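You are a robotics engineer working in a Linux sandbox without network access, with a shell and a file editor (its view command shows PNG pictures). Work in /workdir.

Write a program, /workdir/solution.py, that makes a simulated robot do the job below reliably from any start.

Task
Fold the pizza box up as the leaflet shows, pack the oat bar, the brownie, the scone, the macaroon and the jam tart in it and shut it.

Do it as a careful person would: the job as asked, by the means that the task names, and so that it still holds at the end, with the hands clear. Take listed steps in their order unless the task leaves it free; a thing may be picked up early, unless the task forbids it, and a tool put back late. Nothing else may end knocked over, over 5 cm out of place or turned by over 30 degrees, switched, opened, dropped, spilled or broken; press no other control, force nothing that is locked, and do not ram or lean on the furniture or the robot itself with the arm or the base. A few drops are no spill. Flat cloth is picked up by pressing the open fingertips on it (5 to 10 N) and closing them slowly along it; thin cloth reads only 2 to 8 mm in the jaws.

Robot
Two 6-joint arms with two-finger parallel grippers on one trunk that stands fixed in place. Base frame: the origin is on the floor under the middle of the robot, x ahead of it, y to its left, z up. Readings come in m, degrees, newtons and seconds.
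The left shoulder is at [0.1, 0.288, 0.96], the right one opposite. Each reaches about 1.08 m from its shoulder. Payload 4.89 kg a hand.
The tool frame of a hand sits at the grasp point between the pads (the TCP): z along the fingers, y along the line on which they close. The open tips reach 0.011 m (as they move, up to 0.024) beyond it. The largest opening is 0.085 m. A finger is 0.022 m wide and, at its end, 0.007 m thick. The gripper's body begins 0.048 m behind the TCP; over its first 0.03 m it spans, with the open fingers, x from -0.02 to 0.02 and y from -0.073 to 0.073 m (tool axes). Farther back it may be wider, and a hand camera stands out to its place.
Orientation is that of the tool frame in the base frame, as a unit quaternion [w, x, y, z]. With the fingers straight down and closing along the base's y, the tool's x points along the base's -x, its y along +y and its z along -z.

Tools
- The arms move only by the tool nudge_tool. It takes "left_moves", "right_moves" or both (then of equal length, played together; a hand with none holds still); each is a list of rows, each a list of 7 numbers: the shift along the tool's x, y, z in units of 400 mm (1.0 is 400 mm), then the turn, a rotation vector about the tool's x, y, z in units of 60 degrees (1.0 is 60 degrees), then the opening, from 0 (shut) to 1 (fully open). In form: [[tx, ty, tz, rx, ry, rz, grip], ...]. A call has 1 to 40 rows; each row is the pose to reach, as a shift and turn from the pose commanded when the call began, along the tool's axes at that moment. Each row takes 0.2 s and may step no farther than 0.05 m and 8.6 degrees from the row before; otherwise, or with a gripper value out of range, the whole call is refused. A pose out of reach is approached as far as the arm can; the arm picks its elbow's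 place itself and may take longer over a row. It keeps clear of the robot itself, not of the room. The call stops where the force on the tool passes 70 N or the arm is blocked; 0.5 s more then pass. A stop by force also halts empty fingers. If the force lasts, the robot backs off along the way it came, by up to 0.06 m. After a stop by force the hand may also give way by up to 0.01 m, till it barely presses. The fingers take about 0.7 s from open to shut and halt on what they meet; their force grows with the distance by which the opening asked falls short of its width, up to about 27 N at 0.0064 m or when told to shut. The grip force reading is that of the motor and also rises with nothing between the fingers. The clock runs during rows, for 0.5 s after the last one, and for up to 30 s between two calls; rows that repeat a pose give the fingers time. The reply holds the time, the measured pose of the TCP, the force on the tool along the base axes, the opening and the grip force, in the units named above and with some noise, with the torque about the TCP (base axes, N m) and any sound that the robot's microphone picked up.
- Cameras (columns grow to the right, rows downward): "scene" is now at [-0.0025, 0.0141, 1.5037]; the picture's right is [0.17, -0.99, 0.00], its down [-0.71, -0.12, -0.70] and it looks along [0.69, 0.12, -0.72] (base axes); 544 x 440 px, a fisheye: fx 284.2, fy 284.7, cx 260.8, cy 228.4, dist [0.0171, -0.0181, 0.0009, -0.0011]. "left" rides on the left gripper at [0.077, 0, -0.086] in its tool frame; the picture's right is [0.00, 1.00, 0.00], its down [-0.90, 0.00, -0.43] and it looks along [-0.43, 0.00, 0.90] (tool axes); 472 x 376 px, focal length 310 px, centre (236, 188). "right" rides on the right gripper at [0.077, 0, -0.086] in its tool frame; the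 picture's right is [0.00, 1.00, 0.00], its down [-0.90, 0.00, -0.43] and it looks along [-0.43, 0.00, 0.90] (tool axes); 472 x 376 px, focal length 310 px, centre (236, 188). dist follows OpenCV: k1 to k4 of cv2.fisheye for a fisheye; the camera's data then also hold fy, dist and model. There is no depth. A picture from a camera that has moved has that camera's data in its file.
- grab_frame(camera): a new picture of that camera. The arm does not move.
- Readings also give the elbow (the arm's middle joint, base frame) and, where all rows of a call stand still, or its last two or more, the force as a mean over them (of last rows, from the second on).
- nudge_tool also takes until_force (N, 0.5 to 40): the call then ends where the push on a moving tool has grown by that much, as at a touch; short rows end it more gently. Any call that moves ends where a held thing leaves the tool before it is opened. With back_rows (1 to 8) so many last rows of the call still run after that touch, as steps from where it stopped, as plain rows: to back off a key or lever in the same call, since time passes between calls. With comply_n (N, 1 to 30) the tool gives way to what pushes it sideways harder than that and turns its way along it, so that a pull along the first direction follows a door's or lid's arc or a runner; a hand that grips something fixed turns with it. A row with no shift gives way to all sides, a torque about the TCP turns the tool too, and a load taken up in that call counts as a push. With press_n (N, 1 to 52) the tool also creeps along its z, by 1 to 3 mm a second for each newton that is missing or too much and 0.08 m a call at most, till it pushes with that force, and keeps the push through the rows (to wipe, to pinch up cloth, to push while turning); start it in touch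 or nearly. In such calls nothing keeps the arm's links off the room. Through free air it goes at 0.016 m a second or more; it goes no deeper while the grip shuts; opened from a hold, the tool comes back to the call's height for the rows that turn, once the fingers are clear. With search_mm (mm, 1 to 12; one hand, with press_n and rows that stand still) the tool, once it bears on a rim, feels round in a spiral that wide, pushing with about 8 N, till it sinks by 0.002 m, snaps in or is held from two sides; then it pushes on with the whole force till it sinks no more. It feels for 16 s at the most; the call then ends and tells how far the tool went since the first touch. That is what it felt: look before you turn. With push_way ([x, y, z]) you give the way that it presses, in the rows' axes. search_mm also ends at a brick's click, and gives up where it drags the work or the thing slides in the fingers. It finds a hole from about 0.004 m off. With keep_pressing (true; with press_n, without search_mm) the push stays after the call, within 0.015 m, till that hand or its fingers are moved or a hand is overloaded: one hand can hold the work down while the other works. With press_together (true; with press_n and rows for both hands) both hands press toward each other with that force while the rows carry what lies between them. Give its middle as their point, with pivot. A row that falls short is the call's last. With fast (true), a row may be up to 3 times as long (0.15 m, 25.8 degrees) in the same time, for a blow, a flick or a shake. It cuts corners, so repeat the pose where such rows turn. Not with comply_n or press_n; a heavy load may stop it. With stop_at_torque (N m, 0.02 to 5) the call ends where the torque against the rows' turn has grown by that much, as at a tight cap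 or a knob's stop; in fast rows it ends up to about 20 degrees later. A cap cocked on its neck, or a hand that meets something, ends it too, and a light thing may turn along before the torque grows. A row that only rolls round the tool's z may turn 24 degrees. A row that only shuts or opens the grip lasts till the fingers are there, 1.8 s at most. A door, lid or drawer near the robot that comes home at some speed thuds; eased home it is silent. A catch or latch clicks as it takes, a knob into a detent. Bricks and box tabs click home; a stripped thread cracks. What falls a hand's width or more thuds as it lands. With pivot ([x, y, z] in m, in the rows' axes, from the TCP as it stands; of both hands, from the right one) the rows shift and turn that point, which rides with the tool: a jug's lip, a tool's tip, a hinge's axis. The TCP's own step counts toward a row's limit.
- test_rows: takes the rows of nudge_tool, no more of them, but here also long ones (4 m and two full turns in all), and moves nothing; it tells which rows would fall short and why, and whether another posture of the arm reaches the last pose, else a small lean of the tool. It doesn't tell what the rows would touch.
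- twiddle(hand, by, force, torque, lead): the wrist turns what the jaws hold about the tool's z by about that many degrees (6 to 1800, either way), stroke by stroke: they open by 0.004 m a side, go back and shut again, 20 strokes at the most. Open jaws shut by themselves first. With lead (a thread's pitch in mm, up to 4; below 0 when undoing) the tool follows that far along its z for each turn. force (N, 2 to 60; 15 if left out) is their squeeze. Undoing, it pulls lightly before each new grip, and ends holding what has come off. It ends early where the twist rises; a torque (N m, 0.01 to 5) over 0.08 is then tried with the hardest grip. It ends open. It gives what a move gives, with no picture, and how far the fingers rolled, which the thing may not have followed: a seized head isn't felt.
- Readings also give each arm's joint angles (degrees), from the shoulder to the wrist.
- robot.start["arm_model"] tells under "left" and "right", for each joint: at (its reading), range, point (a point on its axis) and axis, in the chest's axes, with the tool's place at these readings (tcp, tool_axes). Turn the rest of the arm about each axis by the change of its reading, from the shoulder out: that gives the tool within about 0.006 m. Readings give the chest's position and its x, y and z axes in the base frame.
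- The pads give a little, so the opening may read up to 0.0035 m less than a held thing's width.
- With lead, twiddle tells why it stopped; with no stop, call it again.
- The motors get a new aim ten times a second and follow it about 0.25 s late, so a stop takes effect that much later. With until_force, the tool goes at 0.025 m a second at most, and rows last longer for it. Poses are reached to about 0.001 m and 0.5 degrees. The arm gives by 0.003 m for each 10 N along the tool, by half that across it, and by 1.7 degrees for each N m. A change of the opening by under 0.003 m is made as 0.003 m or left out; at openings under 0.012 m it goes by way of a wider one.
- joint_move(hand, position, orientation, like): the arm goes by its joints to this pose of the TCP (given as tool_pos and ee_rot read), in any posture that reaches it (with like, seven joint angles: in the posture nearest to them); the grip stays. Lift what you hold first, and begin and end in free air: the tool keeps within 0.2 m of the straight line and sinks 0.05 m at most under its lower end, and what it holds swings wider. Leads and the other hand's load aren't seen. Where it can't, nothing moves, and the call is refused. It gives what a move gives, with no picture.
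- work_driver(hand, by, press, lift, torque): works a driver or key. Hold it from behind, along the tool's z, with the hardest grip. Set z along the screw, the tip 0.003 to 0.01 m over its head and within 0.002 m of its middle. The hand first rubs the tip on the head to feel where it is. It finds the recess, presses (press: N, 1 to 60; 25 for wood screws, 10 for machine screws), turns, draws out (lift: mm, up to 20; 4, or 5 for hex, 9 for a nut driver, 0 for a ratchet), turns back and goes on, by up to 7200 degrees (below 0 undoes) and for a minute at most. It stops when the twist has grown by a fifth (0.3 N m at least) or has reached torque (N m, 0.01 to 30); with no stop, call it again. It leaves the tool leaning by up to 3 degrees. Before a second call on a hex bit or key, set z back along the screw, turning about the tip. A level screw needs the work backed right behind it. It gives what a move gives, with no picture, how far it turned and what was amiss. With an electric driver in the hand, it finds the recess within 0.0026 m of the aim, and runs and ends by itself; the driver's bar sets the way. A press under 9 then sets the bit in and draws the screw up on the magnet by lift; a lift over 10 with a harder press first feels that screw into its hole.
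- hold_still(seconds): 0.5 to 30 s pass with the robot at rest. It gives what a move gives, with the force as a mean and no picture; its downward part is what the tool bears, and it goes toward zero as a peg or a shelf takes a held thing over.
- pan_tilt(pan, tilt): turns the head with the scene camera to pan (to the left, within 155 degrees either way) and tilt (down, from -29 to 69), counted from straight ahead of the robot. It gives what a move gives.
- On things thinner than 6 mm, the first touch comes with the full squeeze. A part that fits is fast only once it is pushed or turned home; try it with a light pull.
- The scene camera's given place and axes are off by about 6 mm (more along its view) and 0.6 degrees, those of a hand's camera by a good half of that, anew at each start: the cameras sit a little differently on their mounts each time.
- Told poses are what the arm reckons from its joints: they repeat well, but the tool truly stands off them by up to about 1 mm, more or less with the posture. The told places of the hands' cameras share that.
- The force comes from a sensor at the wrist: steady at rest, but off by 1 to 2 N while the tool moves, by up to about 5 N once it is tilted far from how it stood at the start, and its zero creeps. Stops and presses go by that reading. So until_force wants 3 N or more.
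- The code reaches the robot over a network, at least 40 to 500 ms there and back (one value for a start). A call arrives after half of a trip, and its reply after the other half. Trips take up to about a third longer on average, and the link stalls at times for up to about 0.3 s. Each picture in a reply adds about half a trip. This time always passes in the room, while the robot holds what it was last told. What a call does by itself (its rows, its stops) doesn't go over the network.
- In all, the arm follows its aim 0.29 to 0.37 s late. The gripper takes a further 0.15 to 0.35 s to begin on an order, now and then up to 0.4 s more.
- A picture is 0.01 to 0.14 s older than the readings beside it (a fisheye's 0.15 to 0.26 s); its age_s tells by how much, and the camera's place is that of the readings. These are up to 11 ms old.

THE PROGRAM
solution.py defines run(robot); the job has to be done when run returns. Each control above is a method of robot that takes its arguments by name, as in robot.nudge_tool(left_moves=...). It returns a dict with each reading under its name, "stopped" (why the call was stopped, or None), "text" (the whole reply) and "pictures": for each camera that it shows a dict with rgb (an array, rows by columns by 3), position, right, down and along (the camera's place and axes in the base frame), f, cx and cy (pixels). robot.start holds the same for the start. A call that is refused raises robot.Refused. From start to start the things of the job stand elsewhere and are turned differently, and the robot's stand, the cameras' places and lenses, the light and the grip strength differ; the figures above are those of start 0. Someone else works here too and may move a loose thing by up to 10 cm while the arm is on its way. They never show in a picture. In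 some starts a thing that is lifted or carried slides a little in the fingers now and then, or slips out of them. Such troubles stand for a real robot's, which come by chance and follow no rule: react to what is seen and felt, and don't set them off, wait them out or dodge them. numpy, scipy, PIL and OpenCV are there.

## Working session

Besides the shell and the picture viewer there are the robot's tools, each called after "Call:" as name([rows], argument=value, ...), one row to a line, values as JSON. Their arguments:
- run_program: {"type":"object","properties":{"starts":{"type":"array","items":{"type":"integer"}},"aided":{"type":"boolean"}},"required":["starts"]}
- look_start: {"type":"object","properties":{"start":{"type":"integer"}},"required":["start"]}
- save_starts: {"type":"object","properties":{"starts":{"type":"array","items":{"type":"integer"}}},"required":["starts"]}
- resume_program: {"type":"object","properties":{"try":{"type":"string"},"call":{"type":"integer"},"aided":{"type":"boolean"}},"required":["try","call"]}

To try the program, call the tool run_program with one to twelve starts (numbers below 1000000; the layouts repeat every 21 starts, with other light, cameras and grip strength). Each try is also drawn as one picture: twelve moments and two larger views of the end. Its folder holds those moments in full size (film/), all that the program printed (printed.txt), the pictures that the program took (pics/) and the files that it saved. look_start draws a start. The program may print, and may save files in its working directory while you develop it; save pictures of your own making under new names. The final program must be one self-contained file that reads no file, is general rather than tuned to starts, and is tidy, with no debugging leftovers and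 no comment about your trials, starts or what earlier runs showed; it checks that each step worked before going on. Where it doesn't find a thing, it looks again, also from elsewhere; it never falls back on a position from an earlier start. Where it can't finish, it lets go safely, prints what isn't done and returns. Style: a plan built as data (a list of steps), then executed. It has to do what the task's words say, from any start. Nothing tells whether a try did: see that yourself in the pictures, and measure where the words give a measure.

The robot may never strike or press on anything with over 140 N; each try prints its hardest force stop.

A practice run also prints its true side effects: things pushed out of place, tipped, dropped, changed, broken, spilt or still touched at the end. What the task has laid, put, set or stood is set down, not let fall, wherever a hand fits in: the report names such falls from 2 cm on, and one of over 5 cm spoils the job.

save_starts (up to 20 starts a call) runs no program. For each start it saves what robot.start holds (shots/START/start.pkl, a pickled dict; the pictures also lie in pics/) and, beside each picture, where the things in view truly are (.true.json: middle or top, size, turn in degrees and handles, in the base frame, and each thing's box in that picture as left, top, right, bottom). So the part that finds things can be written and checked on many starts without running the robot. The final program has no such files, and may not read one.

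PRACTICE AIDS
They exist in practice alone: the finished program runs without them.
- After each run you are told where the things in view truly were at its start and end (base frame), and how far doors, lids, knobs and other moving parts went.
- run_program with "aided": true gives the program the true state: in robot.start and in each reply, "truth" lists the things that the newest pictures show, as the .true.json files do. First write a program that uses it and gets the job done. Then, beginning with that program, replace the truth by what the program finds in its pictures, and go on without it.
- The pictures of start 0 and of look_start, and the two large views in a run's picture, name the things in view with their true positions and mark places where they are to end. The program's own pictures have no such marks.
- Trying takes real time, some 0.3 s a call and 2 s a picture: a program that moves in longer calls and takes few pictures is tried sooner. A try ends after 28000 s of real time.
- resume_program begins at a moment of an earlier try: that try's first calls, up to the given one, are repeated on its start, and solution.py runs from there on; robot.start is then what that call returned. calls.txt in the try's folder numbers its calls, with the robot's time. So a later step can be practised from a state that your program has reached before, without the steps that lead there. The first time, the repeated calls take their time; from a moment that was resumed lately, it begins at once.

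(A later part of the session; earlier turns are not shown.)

```bash
cd /workdir && cat src/c_motion.py
```

```text
# ---------------------------------------------------------------- keeping clear

ROOMY = 0.02
CLEAR = 0.1                                   # height over the table at which a hand is free to travel
HIGH = 1.24                                   # height at which a hand hides nothing from the head
TRUNK = Block(np.array([-0.13, 0, 0.3]), np.eye(3), np.array([0.3, 0.55, 0.5]))
CAMERA_PLACE = np.array([0.077, 0, -0.086])
CAMERA_AXES = np.stack([Y, unit([-0.9, 0, -0.43]), unit([-0.43, 0, 0.9])], 1)


class Option(NamedTuple):
    """One way to do a stroke: the hand, the choices made, their cost and the poses that the hand passes."""
    hand: str
    choice: tuple
    cost: float
    poses: list


def sweep(hand, poses):
    """The arm's balls at each pose; None if one is out of reach or the wrist would pass its limit."""
    rolls = []
    for pose in poses:
        rolls.append(roll_of(hand, pose))
        if rolls[-1] is None:
            return None
    if np.abs(np.unwrap(rolls, period=360)).max() > ROLL_LIMIT:
        return None
    return [balls(hand, pose) for pose in poses]


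class Cell:
    """The robot together with what it knows of the table and the things on it."""

    def __init__(self, robot):
        self.rig = Rig(robot)
        self.mounts = {camera: np.zeros(6) for camera in (*HANDS, "scene")}
        self.table = None
        self.fixtures = {}         # blocks that must not be touched
        self.carton = None
        self.fresh = False         # whether the carton has been held, and left alone, since it was last seen
        self.holder = None         # the hand that presses the carton down
        self.pastries = {}         # where each pastry was last seen
        self.doubt = 0.0           # how much chance weighs in a choice, so that another attempt goes another way
        self.chance = np.random.default_rng(0)

    @property
    def top(self):
        return self.table.corner[2]

    def room_gap(self, body, blocks=(), without=()):
        top = self.table.block((0, 0, -0.1), (self.table.depth, self.table.length, 0))
        fixtures = [block for name, block in self.fixtures.items() if name not in without]
        return min(block_gap(body[FINGER_BALLS:], [top]), block_gap(body, [*fixtures, *blocks]))

    def widen(self):
        """Keep farther from the walls and the trunk from now on."""
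        for name, block in self.fixtures.items():
            if name not in ("board", "leaflet"):
                self.fixtures[name] = block._replace(rounding=min(block.rounding + 0.008, 0.024))

    def body(self, hand):
        pose = self.rig.aim[hand]
        for back in np.arange(0, 0.2, 0.01):
            body = balls(hand, pose.shifted(back * unit(SHOULDER[hand] - pose.p)))
            if body is not None:
                return body
        return hand_balls(pose.grip) * [0, 0, 0, 1] + [*pose.p, 0.1]

    # Routes

    def blend(self, hand, start, goal, vias):
        """Poses from start to goal by way of (share of the turn, place) points; None if out of reach."""
        rolls = [roll_of(hand, start), roll_of(hand, goal)]
        if rolls[0] is None:
            rolls[0] = MIRROR[hand] * self.rig.reading[hand + "_joint angles"][-1]
        tilt = math.degrees(math.acos(np.clip(start.R[:, 2] @ goal.R[:, 2], -1, 1)))
        stops, poses = [(0.0, start.p), *vias, (1.0, goal.p)], []
        for (t0, p0), (t1, p1) in zip(stops, stops[1:]):
            count = math.ceil(max(np.linalg.norm(p1 - p0) / 0.035,
                                  (t1 - t0) * math.hypot(tilt, rolls[1] - rolls[0]) / 7, 1))
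            for k in np.arange(1, count + 1) / count:
                t = t0 + (t1 - t0) * k
                poses.append(rolled_pose(hand, p0 + (p1 - p0) * k, unit(start.R[:, 2] * (1 - t) + goal.R[:, 2] * t),
                                         rolls[0] * (1 - t) + rolls[1] * t, goal.grip))
                if poses[-1] is None:
                    return None
        return poses

    def route(self, hand, goal):
        """The shortest way found that keeps clear of everything."""
        start, other, blocks = self.rig.aim[hand], self.body(OTHER[hand]), self.carton.blocks()

        def gap(pose):
            body = balls(hand, pose)
            if body is None:
                return ROOMY
            return min(self.room_gap(body, blocks), ball_gap(body, other), body[:FINGER_BALLS, 2].min() - self.top - 0.02)

        wanted = min(ROOMY, gap(start) - 0.003, gap(goal) - 0.003)
        home = level(SHOULDER[hand] - (start.p + goal.p) / 2)
        chance, best, best_gap = self.chance, None, -1.0
        for size in (0, *np.linspace(0.03, 0.3, 300)):
            shares = np.sort(chance.choice([0, 0, 0.25, 0.5, 0.75, 1, 1], chance.integers(1, 4) if size else 0))
            vias = [(chance.choice([t, 0.5]) if len(shares) == 1 else t, start.p + (goal.p - start.p) * t
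                     + size * (chance.uniform(0, 1) * Z + chance.uniform(-0.1, 1) * home
                               + chance.uniform(-1, 1) * cross(Z, home))) for t in shares]
            poses = self.blend(hand, start, goal, vias)
            if poses is None:
                continue
            least = 1.0
            for k in chance.permutation(len(poses)):
                least = min(least, gap(poses[k]))
                if least < min(best_gap, wanted):
                    break
            if least >= wanted:
                return poses
            if least > best_gap:
                best, best_gap = poses, least
        return best if best_gap > 0.006 else None

    def travel(self, hand, goal):
        if hand == self.holder:
            self.let_go()
        self.rig.settle(hand)
        poses = self.route(hand, goal)
        if poses is None and self.park(OTHER[hand]):
            poses = self.route(hand, goal)
        if poses is None:
            raise Failed(f"there is no free way for the {hand} hand")
        self.rig.move(hand, poses, step=0.045)
        self.rig.settle(hand)

    def park(self, hand, avoid=None, height=HIGH):
        """Take a hand back toward its shoulder, clear of the balls to avoid."""
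        if hand == self.holder:
            self.let_go()
        self.rig.settle(hand)
        now = self.rig.aim[hand]
        avoid = self.body(OTHER[hand]) if avoid is None else np.vstack([avoid, self.body(OTHER[hand])])
        roll, places = np.clip(roll_of(hand, now) or 0, -120, 120), []
        for bearing in range(-75, 46, 15):
            p = SHOULDER[hand] + 0.38 * swing(X, Y, bearing)[0]
            pose = rolled_pose(hand, np.array([p[0], p[1], height]), -Z, roll, now.grip)
            body = balls(hand, pose)
            places.append((2 * min(self.room_gap(body), 0.05) + min(ball_gap(body, avoid), 0.15)
                           - 0.0003 * abs(bearing - math.degrees(math.asin(self.table.inward[1]))), pose))
        for _, pose in sorted(places, key=lambda place: -place[0])[:2]:
            poses = self.route(hand, pose)
            if poses:
                self.rig.move(hand, poses, step=0.045)
                return True
        return False

    def make_way(self, hand, swept):
        """Clear the other hand out of the balls that this one will sweep."""
        if self.holder != OTHER[hand] and ball_gap(swept, self.body(OTHER[hand])) < 2 * ROOMY:
            self.park(OTHER[hand], swept, self.top + 0.3)

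    def rise(self, hand):
        self.rig.shift(hand, max(self.top + CLEAR + 0.002 - self.rig.aim[hand].p[2], 0) * Z, step=0.03)

    def rank(self, options, blocks, without=()):
        """The options that can be done, best first, each with its score and the balls that it sweeps."""
        ranked = []
        for option in options:
            bodies = sweep(option.hand, option.poses)
            if bodies is not None:
                gap = min(self.room_gap(body, blocks, without) for body in bodies)
                if gap > 0.001:
                    score = min(gap, ROOMY) - option.cost + self.chance.uniform(0, self.doubt)
                    ranked.append((score, option, np.vstack(bodies)))
        return sorted(ranked, key=lambda entry: -entry[0])

    def options(self, stroke, choices, hands=HANDS):
        """stroke(carton, *choice) gives a cost and poses."""
        made = [(choice, *stroke(self.carton, *choice)) for choice in itertools.product(*choices)]
        return [Option(hand, *entry) for hand in hands for entry in made]

    # Looking

    def view(self, camera):
        picture = self.rig.robot.grab_frame(camera=camera)["pictures"][camera]
        return View(camera, picture, np.vstack([self.body(hand) for hand in HANDS]), self.mounts[camera])

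    def foresee(self, hand, pose):
        """The view that a hand would have from a pose."""
        right, down, along = (pose.R @ CAMERA_AXES).T
        picture = {**self.rig.robot.start["pictures"][hand], "position": pose.p + pose.R @ CAMERA_PLACE,
                   "right": right, "down": down, "along": along}
        arms = [balls(hand, pose), *([self.body(self.holder)] if self.holder else [])]
        return View(hand, picture, np.vstack(arms), np.zeros(6))

    def viewpoints(self, hands, target, distance, slant=0):
        """Poses that point a hand's camera at a target, about slant degrees off the vertical; the best first."""
        options = []
        for hand, (lean, veer), roll in itertools.product(
                hands, [(0, 0), *itertools.product((18, 36), (0, -50, 50))], range(0, 360, 30)):
            home = level(SHOULDER[hand] - target)
            R = axes(leaning(turn(Z, veer) @ home, lean), turn(Z, roll) @ home)
            along = R @ CAMERA_AXES[:, 2]
            pose = Pose(target - distance * along - R @ CAMERA_PLACE, R, 1.0)
            cost = 0.0004 * abs(math.degrees(math.acos(-along[2])) - slant) + 0.0001 * lean
            effort = 0.00004 * degrees_between(R, self.rig.aim[hand].R) + 0.01 * np.linalg.norm(pose.p - self.rig.aim[hand].p)
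            options.append(Option(hand, (), cost + effort, [pose]))
        return [(score, option, body) for score, option, body in self.rank(options, self.carton.blocks())
                if score + option.cost > 0.012 and (not self.holder or ball_gap(body, self.body(self.holder)) > ROOMY)]

    def telling(self, carton, view, marks):
        """Which marks have bare table behind them and run across the carton, and which run along it."""
        points, edge, _ = mark_places(carton, marks)
        behind = view.place + (points - view.place) * ((self.top - view.place[2]) / (points[:, 2:] - view.place[2]))
        depth, along, _ = self.table.local(behind).T
        bare = (depth > 0.015) & (along > 0.015) & (along < self.table.length - 0.015)
        for centre, R, half, rounding in self.fixtures.values():
            bare &= (np.abs((behind - centre) @ R)[:, :2] > half[:2] + rounding + 0.008).any(1)
        across = np.abs(edge @ carton.x) > 0.6
        return bare & across, bare & ~across

    def best_views(self, hands, focus, slant=0, watch=()):
        """Viewpoints sorted by how much of the carton's contour they show, and how plainly the watched angles."""
        rated, bent = [], self.carton.folded({name: self.carton.angles[name] - 10 for name in watch})
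        for score, option, body in self.viewpoints(hands, self.carton.at(*focus), 0.33, slant)[:48 if watch else 24]:
            view = self.foresee(option.hand, option.poses[0])
            marks = contour(self.carton, view)
            across, along = self.telling(self.carton, view, marks)
            moved = ((contour_pixels(bent, view, marks) - contour_pixels(self.carton, view, marks)) * marks[:, 6:]).sum(1)
            plain = np.minimum(np.abs(moved[across | along]), 8).sum()
            rated.append((score + 0.0008 * min(across.sum(), 40) + 0.0005 * min(along.sum(), 60) + 0.0002 * min(plain, 150),
                          option, body))
        return sorted(rated, key=lambda entry: -entry[0])

    def agrees(self, carton, matches, loose=()):
        """Whether the marks that must show were found, leaving out the panels whose angles are in doubt."""
        for view, marks, hits in matches:
            firm = ~np.isin(marks[:, 0], [list(PANELS).index(n) for name in loose for n in with_children(name)])
            for expected in self.telling(carton, view, marks):
                if hits[expected & firm].sum() < 0.5 * (expected & firm).sum() - 3:
                    return False
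        return True

    def fit(self, view, watch):
        """Fit the carton to a view; watch gives panels with other angles that they may have. Returns whether it fits."""
        play = {name: 3.0 for name, angle in self.carton.angles.items() if angle} | dict.fromkeys(watch, 7.0)
        best = (-1.0, None, None)
        for angles in [{}, *({name: angle} for name, others in watch.items() for angle in others)]:
            carton, matches = fit_carton(self.carton.folded(angles), [view], play)
            found = expected = 1
            for _, marks, hits in matches:
                bare = np.logical_or(*self.telling(carton, view, marks))
                found, expected = found + hits[bare].sum(), expected + bare.sum()
            if found / expected > best[0] + 0.04:
                best = (found / expected, carton, matches)
            if best[0] > 0.88:
                break
        _, carton, matches = best
        if not self.agrees(carton, matches, watch):
            return False
        self.carton = self.carton.placed(carton.centre, carton.yaw).folded({name: carton.angles[name] for name in watch})
        return True

    def look(self, hands=HANDS, focus=(0, 0), watch=None, slant=0):
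        """Take a hand's camera over the carton and bring the carton's place and the watched angles up to date."""
        tried = []
        for _, option, body in self.best_views([hand for hand in hands if hand != self.holder], focus, slant, watch or ()):
            if any(degrees_between(R, option.poses[0].R) < 40 for R in tried):
                continue
            tried.append(option.poses[0].R)
            self.make_way(option.hand, body)
            self.travel(option.hand, option.poses[0])
            if self.fit(self.view(option.hand), watch or {}):
                self.fresh = bool(self.holder)
                return
            if len(tried) == 2:
                break
        raise Failed("the carton is not seen where it should be")

    def glance(self, camera):
        """Make sure, from where a camera is, that the carton has not been moved since the last look."""
        view = self.view(camera)
        carton, matches = fit_carton(self.carton, [view], {n: 3.0 for n, angle in self.carton.angles.items() if angle})
        if not self.agrees(carton, matches) or np.linalg.norm(carton.centre - self.carton.centre) > 0.008:
            raise Failed("the carton has been moved")

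    # Sharing the work between the hands

    def alone(self, stroke, choices, blocks=(), without=()):
        """Choose a one-handed stroke, clear the other hand out of its way and go to its first pose."""
        self.let_go()
        ranked = self.rank(self.options(stroke, choices), blocks, without)
        if not ranked:
            raise Failed("it is out of reach")
        _, option, swept = ranked[0]
        self.make_way(option.hand, swept)
        self.travel(option.hand, option.poses[0])
        return option

    def holds(self, hand, spots):
        """Ways to press the carton down with two fingertips at one of the spots."""
        for k, spot in enumerate(spots):
            point = self.carton.at(*spot, CARD)
            if self.table.local(point)[0] < 0.035:
                continue
            home = level(SHOULDER[hand] - point)
            for veer, lean, flip in itertools.product(range(-80, 81, 20), (12, 25, 35, 43), (1, -1)):
                toward = turn(Z, veer) @ home
                R = axes(leaning(toward, lean), flip * toward)
                p = point - R[:, 2] * tip_depth(0.5)
                p[2] = point[2] + tip_reach(R, -Z, 0.5)
                pose = Pose(p, R, 0.5)
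                yield Option(hand, (), 0.001 * k + 0.00005 * abs(lean - 25), [pose.shifted(0.085 * Z), pose])

    def team(self, options, spots, moving, states):
        """Choose a stroke and a hold that keep clear of each other, and of the carton in the states that it passes."""
        passed = [block for state in states for block in self.carton.folded(state).blocks()]
        strokes = self.rank(options, self.carton.blocks(without=moving))
        best = (-1.0, None, None, None)
        for hand in HANDS:
            own = [stroke for stroke in strokes if stroke[1].hand == hand][:14]
            if not own:
                continue
            holds = self.rank(self.holds(OTHER[hand], spots), passed)[:120]
            if self.holder == OTHER[hand] and any(np.linalg.norm(self.carton.at(*spot) - self.held_at()) < 0.025
                                                  for spot in spots):
                body = self.body(self.holder)
                if block_gap(body, passed) > 0.004:
                    holds.insert(0, (min(block_gap(body, passed), ROOMY) + 0.012, None, body))
            for (score, option, swept), (hold_score, hold, body) in itertools.product(own, holds):
                if score + hold_score + 1.5 * ROOMY > best[0]:
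                    gap = ball_gap(swept, body)
                    total = score + hold_score + 1.5 * min(gap, ROOMY)
                    if gap > 0.006 and total > best[0]:
                        best = (total, option, hold, body)
        if best[1] is None:
            raise Failed("the hands cannot both get at it")
        return best[1:]

    def hold(self, option, body):
        self.let_go()
        self.make_way(option.hand, body)
        self.travel(option.hand, option.poses[0])
        if self.rig.move(option.hand, [option.poses[1].shifted(0.004 * Z)], step=0.005, until_force=8):
            raise Failed("something is under the holding hand")
        self.holder = option.hand
        self.rig.press(self.holder, 40, keep_pressing=True)

    def together(self, stroke, choices, spots, moving, states, watch=None):
        """Choose as team does, press the carton down, look at it and go to the stroke's first pose."""
        for _ in range(3):
            before = self.carton
            option, hold, body = self.team(self.options(stroke, choices), spots, moving, states)
            if hold:
                self.hold(hold, body)
            elif self.rig.force(self.holder)[2] < 25:
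                self.rig.press(self.holder, 40, keep_pressing=True)
            if not self.fresh:
                self.look([option.hand], focus=(0, np.clip(spots[0][1], -0.16, 0)), watch=watch)
            if np.linalg.norm(self.carton.centre - before.centre) < 0.006 and abs(self.carton.yaw - before.yaw) < 2:
                poses = stroke(self.carton, *option.choice)[1]
                self.travel(option.hand, poses[0])
                if self.holder:
                    self.fresh = False
                    return option.hand, option.choice, poses
        raise Failed("the carton does not stay where it is held")

    def held_at(self):
        pose = self.rig.aim[self.holder]
        return pose.p + pose.R[:, 2] * tip_depth(pose.grip)

    def let_go(self):
        hand, self.holder, self.fresh = self.holder, None, False
        if hand:
            self.rig.shift(hand, 0.035 * Z, step=0.012)
            self.rig.settle(hand)
            self.rise(hand)


# ---------------------------------------------------------------- getting one's bearings

def head_view(cell, point):
    cell.rig.take(cell.rig.robot.pan_tilt(pan=math.degrees(math.atan2(point[1], point[0])), tilt=45))
    cell.rig.wait(0.6)
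    return cell.view("scene")


def measure_room(cell, view):
    """The table, and what stands on it and may stand round it."""
    table = cell.table = find_table(view, cell.carton)
    length, depth = table.length, table.depth
    cell.fixtures = {
        "trunk": TRUNK,
        "left wall": table.block((-1.5, length + 0.002, -0.7), (1, length + 0.5, 1.2)),
        "right wall": table.block((-1.5, -0.5, -0.7), (1, -0.09, 1.2)),
        "right post": table.block((-0.05, -0.5, -0.7), (1, 0, 1.2)),
        "back wall": table.block((depth, -0.5, -0.7), (1, length + 0.5, 1.2)),
        "leaflet": find_leaflet(view, cell.carton, table),
        "board": find_board(view, cell.carton, table),
    }


def feel_table(cell):
    """The table's height, from a touch on the carton's base."""
    def stroke(carton, veer, lean, flip):
        toward = turn(Z, veer) @ -carton.x
        R = axes(leaning(toward, lean), flip * toward)
        pose = Pose(carton.at(0, 0, CARD) + Z * tip_reach(R, -Z), R)
        return 0.0004 * lean, [pose.shifted(0.08 * Z), pose.shifted(0.012 * Z)]

    hand, _, _, poses = cell.alone(stroke, [(0, -60, 60), (0, 15, 30), (1, -1)])
    cell.rig.move(hand, poses[1:], step=0.02)
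    if not cell.rig.shift(hand, -0.024 * Z, step=0.001, until_force=4):
        raise Failed("the table was not felt")
    height = cell.rig.tip_height(hand) - CARD
    cell.rise(hand)
    return height


def survey(cell):
    """Find the blank and the room with the head, then the blank's exact place and the cameras' with both hands."""
    for hand in HANDS:
        cell.rig.shift(hand, (HIGH - cell.rig.aim[hand].p[2]) * Z)
    found = []
    for pan in (-15, 25, -55, 60):
        ahead = Carton(0.7 * swing(X, Y, pan)[0] + TABLE_HEIGHT * Z, 0)
        found.append(search_carton(head_view(cell, ahead.centre), ahead, 0.45, np.arange(-180, 180, 5)))
        if found[-1][0] > 0.09:
            break
    guess = max(found, key=lambda entry: entry[0])[1]
    views = [head_view(cell, guess.centre)]
    score, guess = search_carton(views[0], guess, 0.15, np.arange(-180, 180, 5))
    if score < 0.06:
        raise Failed("the blank was not found")
    cell.carton = fit_carton(guess, views, {})[0]
    measure_room(cell, views[0])
    for hand in sorted(HANDS, key=lambda hand: np.linalg.norm(SHOULDER[hand] - cell.carton.centre)):
        choices, taken = cell.best_views([hand], (0, -0.02), slant=15), []
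        for _ in range(min(3, len(choices))):
            _, option, body = max(choices, key=lambda entry: entry[0] + 0.0005 * min(
                [degrees_between(R, entry[1].poses[0].R) for R in taken] + [130]))
            taken.append(option.poses[0].R)
            cell.make_way(hand, body)
            cell.travel(hand, option.poses[0])
            views.append(cell.view(hand))
    cell.carton, matches = fit_carton(cell.carton, views, {}, cell.mounts, height_play=0.01)
    measure_room(cell, views[0])
    if not cell.agrees(cell.carton, matches[1:]):
        raise Failed("the views of the blank do not agree")
    centre = np.array([*cell.carton.centre[:2], feel_table(cell)])
    cell.carton = fit_carton(cell.carton.placed(centre, cell.carton.yaw), views, {}, cell.mounts)[0]
    measure_room(cell, views[0])


def find_again(cell):
    """Lift both hands out of the head's view, search for the carton and look at it closely."""
    for hand in HANDS:
        cell.park(hand)
    view = head_view(cell, cell.carton.centre)
    score, guess = search_carton(view, cell.carton, 0.16, np.arange(-40, 41, 4))
    if score > 0.05:
        cell.carton = guess.placed(fit_carton(guess, [view], {})[0].centre, guess.yaw)
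    cell.look()
```

```bash
cd /workdir && cat src/d_fold.py
```

```text
# ---------------------------------------------------------------- folding the tray

GIVE = 0.00036     # how far the arm yields sideways, in m for each N
KEEPS = 0.59       # the share of a fold that stays once the card has sprung back
FLIPS = (1, -1)


def finger_axes(out, outward, sideways, flip):
    """Tool axes that turn the shut fingers' narrow side toward a crease, and their cost."""
    z = -Z - out * math.tan(math.radians(outward)) - cross(Z, out) * math.tan(math.radians(sideways))
    return axes(z, flip * out), 0.0004 * abs(outward) + 0.0003 * abs(sideways)


def lift_edge(cell, name, alongs, spots, to=55):
    """Pry a flat panel off the table: push on its edge toward the crease and take it up by friction."""
    rig, length = cell.rig, PANELS[name].length

    def stroke(carton, along, *lean):
        crease, out, _ = carton.crease(name, along)
        R, cost = finger_axes(out, *lean)
        sideways = cross(Z, out)
        edge = crease + out * length - Z * CARD / 2 - sideways * (R[:, 2] @ sideways) * tip_depth(0)
        pose = Pose(edge + out * tip_reach(R, -out) + Z * tip_reach(R, -Z), R)
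        return 2 * cost + 0.001 * alongs.index(along), [
            pose.shifted(0.008 * out + 0.08 * Z), pose.shifted(0.008 * out), pose.shifted(length * (swing(out, Z, to)[0] - out))]

    hand, _, poses = cell.together(stroke, [alongs, (0, -8, 5), (0, -12, 12, -24, 24, -34, 34), FLIPS], spots,
                                   with_children(name), [{name: to}])
    out = cell.carton.crease(name)[1]

    def along_arc(start, radius, angles, **options):
        rig.move(hand, [start.shifted(radius * (swing(out, Z, a)[0] - out)) for a in angles], **options)
        return (rig.force(hand) - idle) @ swing(out, Z, angles[-1])[0]

    for below in (0.005, 0.0, 0.005, 0.0):
        rig.move(hand, [poses[1].shifted(0.006 * Z)], step=0.025)
        if rig.shift(hand, -0.011 * Z, step=0.001, until_force=4):
            rig.shift(hand, 0.0004 * Z, dwell=1)
        else:
            rig.shift(hand, (0.005 - below) * Z, dwell=1)
        idle = rig.force(hand)
        if not rig.shift(hand, -0.016 * out, step=0.001, until_force=4):
            raise Failed(f"the edge of the {name} was not felt")
        rig.shift(hand, -13 * GIVE * out - 0.0012 * Z, step=0.002, dwell=2)
        push = (rig.force(hand) - idle) @ out
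        rig.shift(hand, -(17 - push) * GIVE * out, step=0.002, dwell=2)
        start = rig.aim[hand]
        radius = length - (rig.place(hand) - start.p) @ out
        borne = along_arc(start, radius, (5, 11, 18, 25), dwell=1)
        note("pried", name, hand, round(push, 1), round(borne, 1))
        if borne > 3:
            more = max(14 - borne, 0) * GIVE
            borne = along_arc(start.shifted(-more * out), radius - more, np.linspace(30, to, 6), dwell=7)
            note("lifted", round(borne, 1))
        rig.shift(hand, 0.025 * out + 0.005 * Z, step=0.02)
        if borne > 3:
            cell.rise(hand)
            cell.carton = cell.carton.folded({name: 20})
            return
        rig.settle(hand)
    raise Failed(f"the {name} did not come up with the finger")


def behind_panel(R, crease, out, length, angle, lap, table):
    """The pose in which the shut fingers bear on the outer face of a panel that stands at this angle."""
    away, face = swing(out, Z, angle)
    up, along = -R[:, 2], cross(Z, out)
    up = unit(up - along * (up @ along))
    point = crease + length * away - face * CARD / 2 - lap * (up if up @ face > 0 else away)
    corners = tip_corners(R)
    p = point - corners[np.argmax(corners @ (face - out if angle < 90 else face))]
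    p -= along * ((p + R[:, 2] * tip_depth(0) - crease) @ along)
    p[2] = max(p[2], table + CARD / 2 + tip_reach(R, -Z))
    return Pose(p, R)


def push_over(cell, name, alongs, spots, to):
    """Push a lifted panel well past the upright and keep it there, so that it springs back to about upright."""
    rig, begin = cell.rig, np.clip(cell.carton.angles[name] - 12, 8, 45)

    def arc(carton, along, R, angles):
        crease, out, _ = carton.crease(name, along)
        return [behind_panel(R, crease, out, PANELS[name].length, a, 0.01, cell.top) for a in angles]

    def stroke(carton, along, *lean):
        out = carton.crease(name)[1]
        R, cost = finger_axes(out, *lean)
        poses = arc(carton, along, R, (begin, 60, 90, 115, to))
        first = poses[0].shifted(0.008 * out)
        return cost + 0.001 * alongs.index(along), [first.shifted(0.075 * Z), first, *poses, poses[2].shifted(0.05 * Z)]

    hand, (along, *_), poses = cell.together(stroke, [alongs, (0, -12, 15, 28), (0, -15, 15, -28, 28), FLIPS], spots,
                                             with_children(name), [{name: a} for a in (60, 90, 115, to)])
    idle = rig.force(hand)
    rig.move(hand, [poses[1], *arc(cell.carton, along, poses[0].R, np.arange(to, begin, -5)[::-1])], step=0.02, dwell=1)
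    borne = np.linalg.norm(rig.force(hand) - idle)
    note("pushed", name, hand, round(borne, 1))
    probe(cell)
    rig.wait(9)
    rig.move(hand, arc(cell.carton, along, poses[0].R, np.arange(to, 69, -8)), step=0.025)
    cell.rise(hand)
    cell.carton = cell.carton.folded({name: KEEPS * (to - 4) if borne > 1.8 else 0})


def fold_up(cell, name, alongs, spots, to):
    """Fold a panel that lies on the table up to about a right angle."""
    for extra in (0, 4, 6):
        if cell.carton.angles[name] < 12:
            lift_edge(cell, name, alongs, spots)
        push_over(cell, name, alongs, spots, to + extra)
        cell.look(focus=(0, np.clip(spots[0][1], -0.16, 0)), watch={name: (68, 50, 20, 0)})
        if cell.carton.angles[name] > KEEPS * to - 8:
            return
    raise Failed(f"the {name} does not stay up")


def fold_ear(cell, name, spots, to):
    """Pinch an ear from above and turn it about its crease."""
    rig, side, now = cell.rig, PANELS[name].parent, cell.carton.angles[name]

    def pinch(carton, angle, flip, grip=0.0, over=0.0):
        upright = carton.folded({side: np.clip(carton.angles[side], 86, 89.5)})
        crease, out, inner = upright.crease(name)
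        up, away = upright.plate(side)[2], swing(out, inner, angle)[0]
        return Pose(crease + 0.038 * away + (0.013 + tip_depth(0) + over) * up, axes(-up, flip * away), grip)

    def stroke(carton, flip):
        return 0.0, [pinch(carton, now, flip, 0.55, 0.045), pinch(carton, now, flip, 0.55),
                     *(pinch(carton, a, flip) for a in (45, 80, 115, to)), pinch(carton, 92, flip, 0.25, 0.045)]

    hand, (flip,), poses = cell.together(stroke, [FLIPS], spots, with_children(side), [{name: a} for a in (now, 90, to)])
    if rig.move(hand, [poses[1]], step=0.005, until_force=6):
        raise Failed(f"the fingers came down on the {name}")
    rig.grip(hand, 0)
    if not 0.001 < rig.width(hand) < 0.006:
        raise Failed(f"the {name} is not between the fingers")
    rig.move(hand, [pinch(cell.carton, a, flip) for a in np.linspace(now, to, 20)])
    note("ear", name, hand, rig.width(hand), rig.force(hand))
    probe(cell)
    rig.wait(9)
    held = 0.001 < rig.width(hand) < 0.006
    rig.move(hand, [pinch(cell.carton, a, flip) for a in np.linspace(to, 92, 9)])
    rig.grip(hand, 0.25)
    rig.move(hand, [poses[-1]], step=0.025)
    if not held:
        raise Failed(f"the {name} slipped out of the fingers")
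    cell.carton = cell.carton.folded({name: KEEPS * to})


def wall_state(wall, roll):
    return {"front wall": wall, "wall top": roll / 3, "inner wall": roll * 2 / 3}


FRONT = [*with_children("front wall"), "near front ear", "far front ear"]


def raise_front(cell, spots):
    """Get under the inner wall, stand the front wall up against the ears and start the roll."""
    rig = cell.rig
    states = [(0, 16), (10, 20), (20, 22), (35, 24), (50, 25), (65, 25), (80, 25), (90, 30), (91, 50), (91, 70), (91, 90)]
    if cell.carton.angles["inner wall"] < 12:
        lift_edge(cell, "inner wall", (0,), spots)

    def arc(carton, R):
        return [behind_panel(R, carton.folded(wall_state(wall, roll)).crease("inner wall")[0], carton.y,
                             PANELS["inner wall"].length, wall + roll, 0.012, cell.top) for wall, roll in states]

    def stroke(carton, outward, *lean):
        R, cost = finger_axes(carton.y, outward, *lean)
        poses = arc(carton, R)
        first = poses[0].shifted(0.012 * carton.y)
        return cost - 0.0008 * outward, [first.shifted(0.08 * Z), first, *poses[::2], poses[-1].shifted(0.06 * Z)]

    hand, _, poses = cell.together(stroke, [(22, 10), (0, -15, 15, -28, 28), FLIPS], spots, FRONT,
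                                   [wall_state(*state) for state in states[::3]])
    way, idle = arc(cell.carton, poses[0].R), rig.force(hand)
    rig.move(hand, [poses[1]], step=0.025)
    rig.move(hand, way, step=0.006, dwell=1)
    borne = np.linalg.norm(rig.force(hand) - idle)
    note("front", hand, round(borne, 1))
    probe(cell)
    rig.move(hand, [*way[-2:3:-1], way[4].shifted(0.02 * cell.carton.y + 0.03 * Z)], step=0.02)
    cell.rise(hand)
    if borne < 2:
        raise Failed("the front wall was not felt")
    cell.carton = cell.carton.folded(wall_state(49, 36))


def top_press(carton, x, lean, back, roll):
    """A push down on the top of the front wall with the shut fingertips."""
    R = axes(turn(carton.x, back) @ leaning(carton.x, lean), turn(Z, roll) @ carton.y)
    corners = tip_corners(R)
    lowest = corners[corners[:, 2] < corners[:, 2].min() + 0.004].mean(0)
    pose = Pose(carton.at(x, 0.092, 0.05) - lowest * [1, 1, 0] + Z * tip_reach(R, -Z), R)
    return 0.0001 * abs(lean) + 0.0004 * abs(back) + 0.002 * (roll % 180 > 0), [pose.shifted(0.05 * Z), pose]


def roll_wall(cell, spots):
    """Roll the inner wall over with one finger while the other backs the front wall, squeeze it and click it home."""
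    rig, wide = cell.rig, 0.47

    def astride(carton, R, x, y, z, grip):
        """Fingers on both sides of the front wall, the outer pad at y and the tips at height z."""
        tips = carton.at(x, y - grip * STROKE / 2, z)
        return Pose(tips - carton.x * (R[:, 2] @ carton.x) * tip_depth(grip) + Z * tip_reach(R, -Z, grip), R, grip)

    def on_inner_wall(carton, R, x, wall, roll):
        point, _, away, face = carton.folded(wall_state(wall, roll)).plate("inner wall")
        touch = point + 0.032 * away - face * CARD / 2 - carton.centre
        return astride(carton, R, x, touch @ carton.y + 0.007 + wide * STROKE, touch[2], wide)

    def presses(hand, pinch):
        """The other hand's pushes on the wall's top that keep clear of this hand's pinch."""
        body = balls(hand, pinch)
        gaps = [(score, option, ball_gap(swept, body)) for score, option, swept in tops[OTHER[hand]]]
        return sorted(((score + 1.5 * min(gap, ROOMY), option) for score, option, gap in gaps if gap > 0.005),
                      key=lambda entry: -entry[0])

    def stroke(carton, x, lean, flip):
        R = axes(leaning(carton.x, lean), flip * carton.x)
        first = on_inner_wall(carton, R, x, 45, 40).shifted(0.01 * carton.y)
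        pinch = astride(carton, R, x, 0.099, 0.013, 0.14)
        helped = [presses(hand, pinch) for hand in HANDS if roll_of(hand, pinch) is not None]
        cost = 0.0005 * abs(lean) - min((found[0][0] if found else -1 for found in helped), default=-1)
        return cost, [first.shifted(0.03 * Z), first, on_inner_wall(carton, R, x, 90, 70),
                      astride(carton, R, x, 0.0995, 0.026, wide), pinch]

    places = [x for x in (-0.07, -0.048, 0.048, 0.07) if cell.table.local(cell.carton.at(x, 0.09))[0] > 0.005]
    tops = {hand: cell.rank(cell.options(top_press, [places, (0, -15, 15, -28, 28, -40, 40), (0, -10, 10), (0, 90, 180, 270)],
                                         [hand]), []) for hand in HANDS}
    hand, (x, _, _), poses = cell.together(stroke, [(0.04, 0.02, -0.02), (0, -12, 12), FLIPS], spots, FRONT,
                                           [wall_state(90, 90)])
    carton, R, helpers = cell.carton, poses[0].R, presses(hand, poses[-1])
    if not helpers:
        raise Failed("the other hand cannot get at the wall's top")
    rig.move(hand, [poses[1], *(on_inner_wall(carton, R, x, *s) for s in ((55, 50), (70, 55), (85, 60), (90, 70)))], step=0.008)
    rig.move(hand, [astride(carton, R, x, 0.0995, z, wide) for z in (0.055, 0.026)], step=0.003, dwell=2)
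    rig.move(hand, [astride(carton, R, x, 0.099, 0.026, grip) for grip in np.linspace(wide, 0.14, 22)], dwell=4)
    rig.move(hand, [poses[-1]], step=0.004)
    rig.grip(hand, 0)
    note("rolled", hand, x, rig.width(hand), rig.force(hand))
    probe(cell)
    cell.carton = carton.folded(wall_state(90, 180))
    try:
        if not 0.007 < rig.width(hand) < 0.012:
            raise Failed("the inner wall did not roll over")
        click_home(cell, hand, helpers[0][1].choice)
    except Failed:
        cell.carton = carton.folded(wall_state(51, 100))
        raise
    finally:
        rig.grip(hand, 0.4)
        cell.rise(hand)
    walls = ("near side", "far side", "near front ear", "far front ear", *with_children("front wall"))
    cell.carton = carton.folded(dict.fromkeys(walls, 90.0))


def click_home(cell, pinching, choice):
    """Push the top of the pinched front wall down until its tabs are in their slots."""
    rig, hand, clicks = cell.rig, OTHER[pinching], cell.rig.clicks
    above, pose = top_press(cell.carton, *choice)[1]
    cell.let_go()
    way = cell.route(hand, above)
    if way is None:
        raise Failed("there is no free way to the wall's top")
    rig.move(hand, way)
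    rig.settle(hand)
    rig.move(hand, [pose.shifted(0.008 * Z)], step=0.02)
    for grip, newtons in ((0, 30), (0, 50), (0.125, 52), (0.125, 15), (0, 52), (0.125, 52)):
        rig.grip(pinching, grip, dwell=2)
        rig.press(hand, newtons, keep_pressing=True)
        note("top", grip, newtons, rig.place(hand)[2] - pose.p[2], rig.width(pinching), rig.clicks - clicks)
        if rig.clicks >= clicks + 2:
            break
    probe(cell)
    rig.shift(hand, 0.05 * Z, step=0.015)
    if rig.clicks < clicks + 2:
        raise Failed("the tabs did not click home")
```

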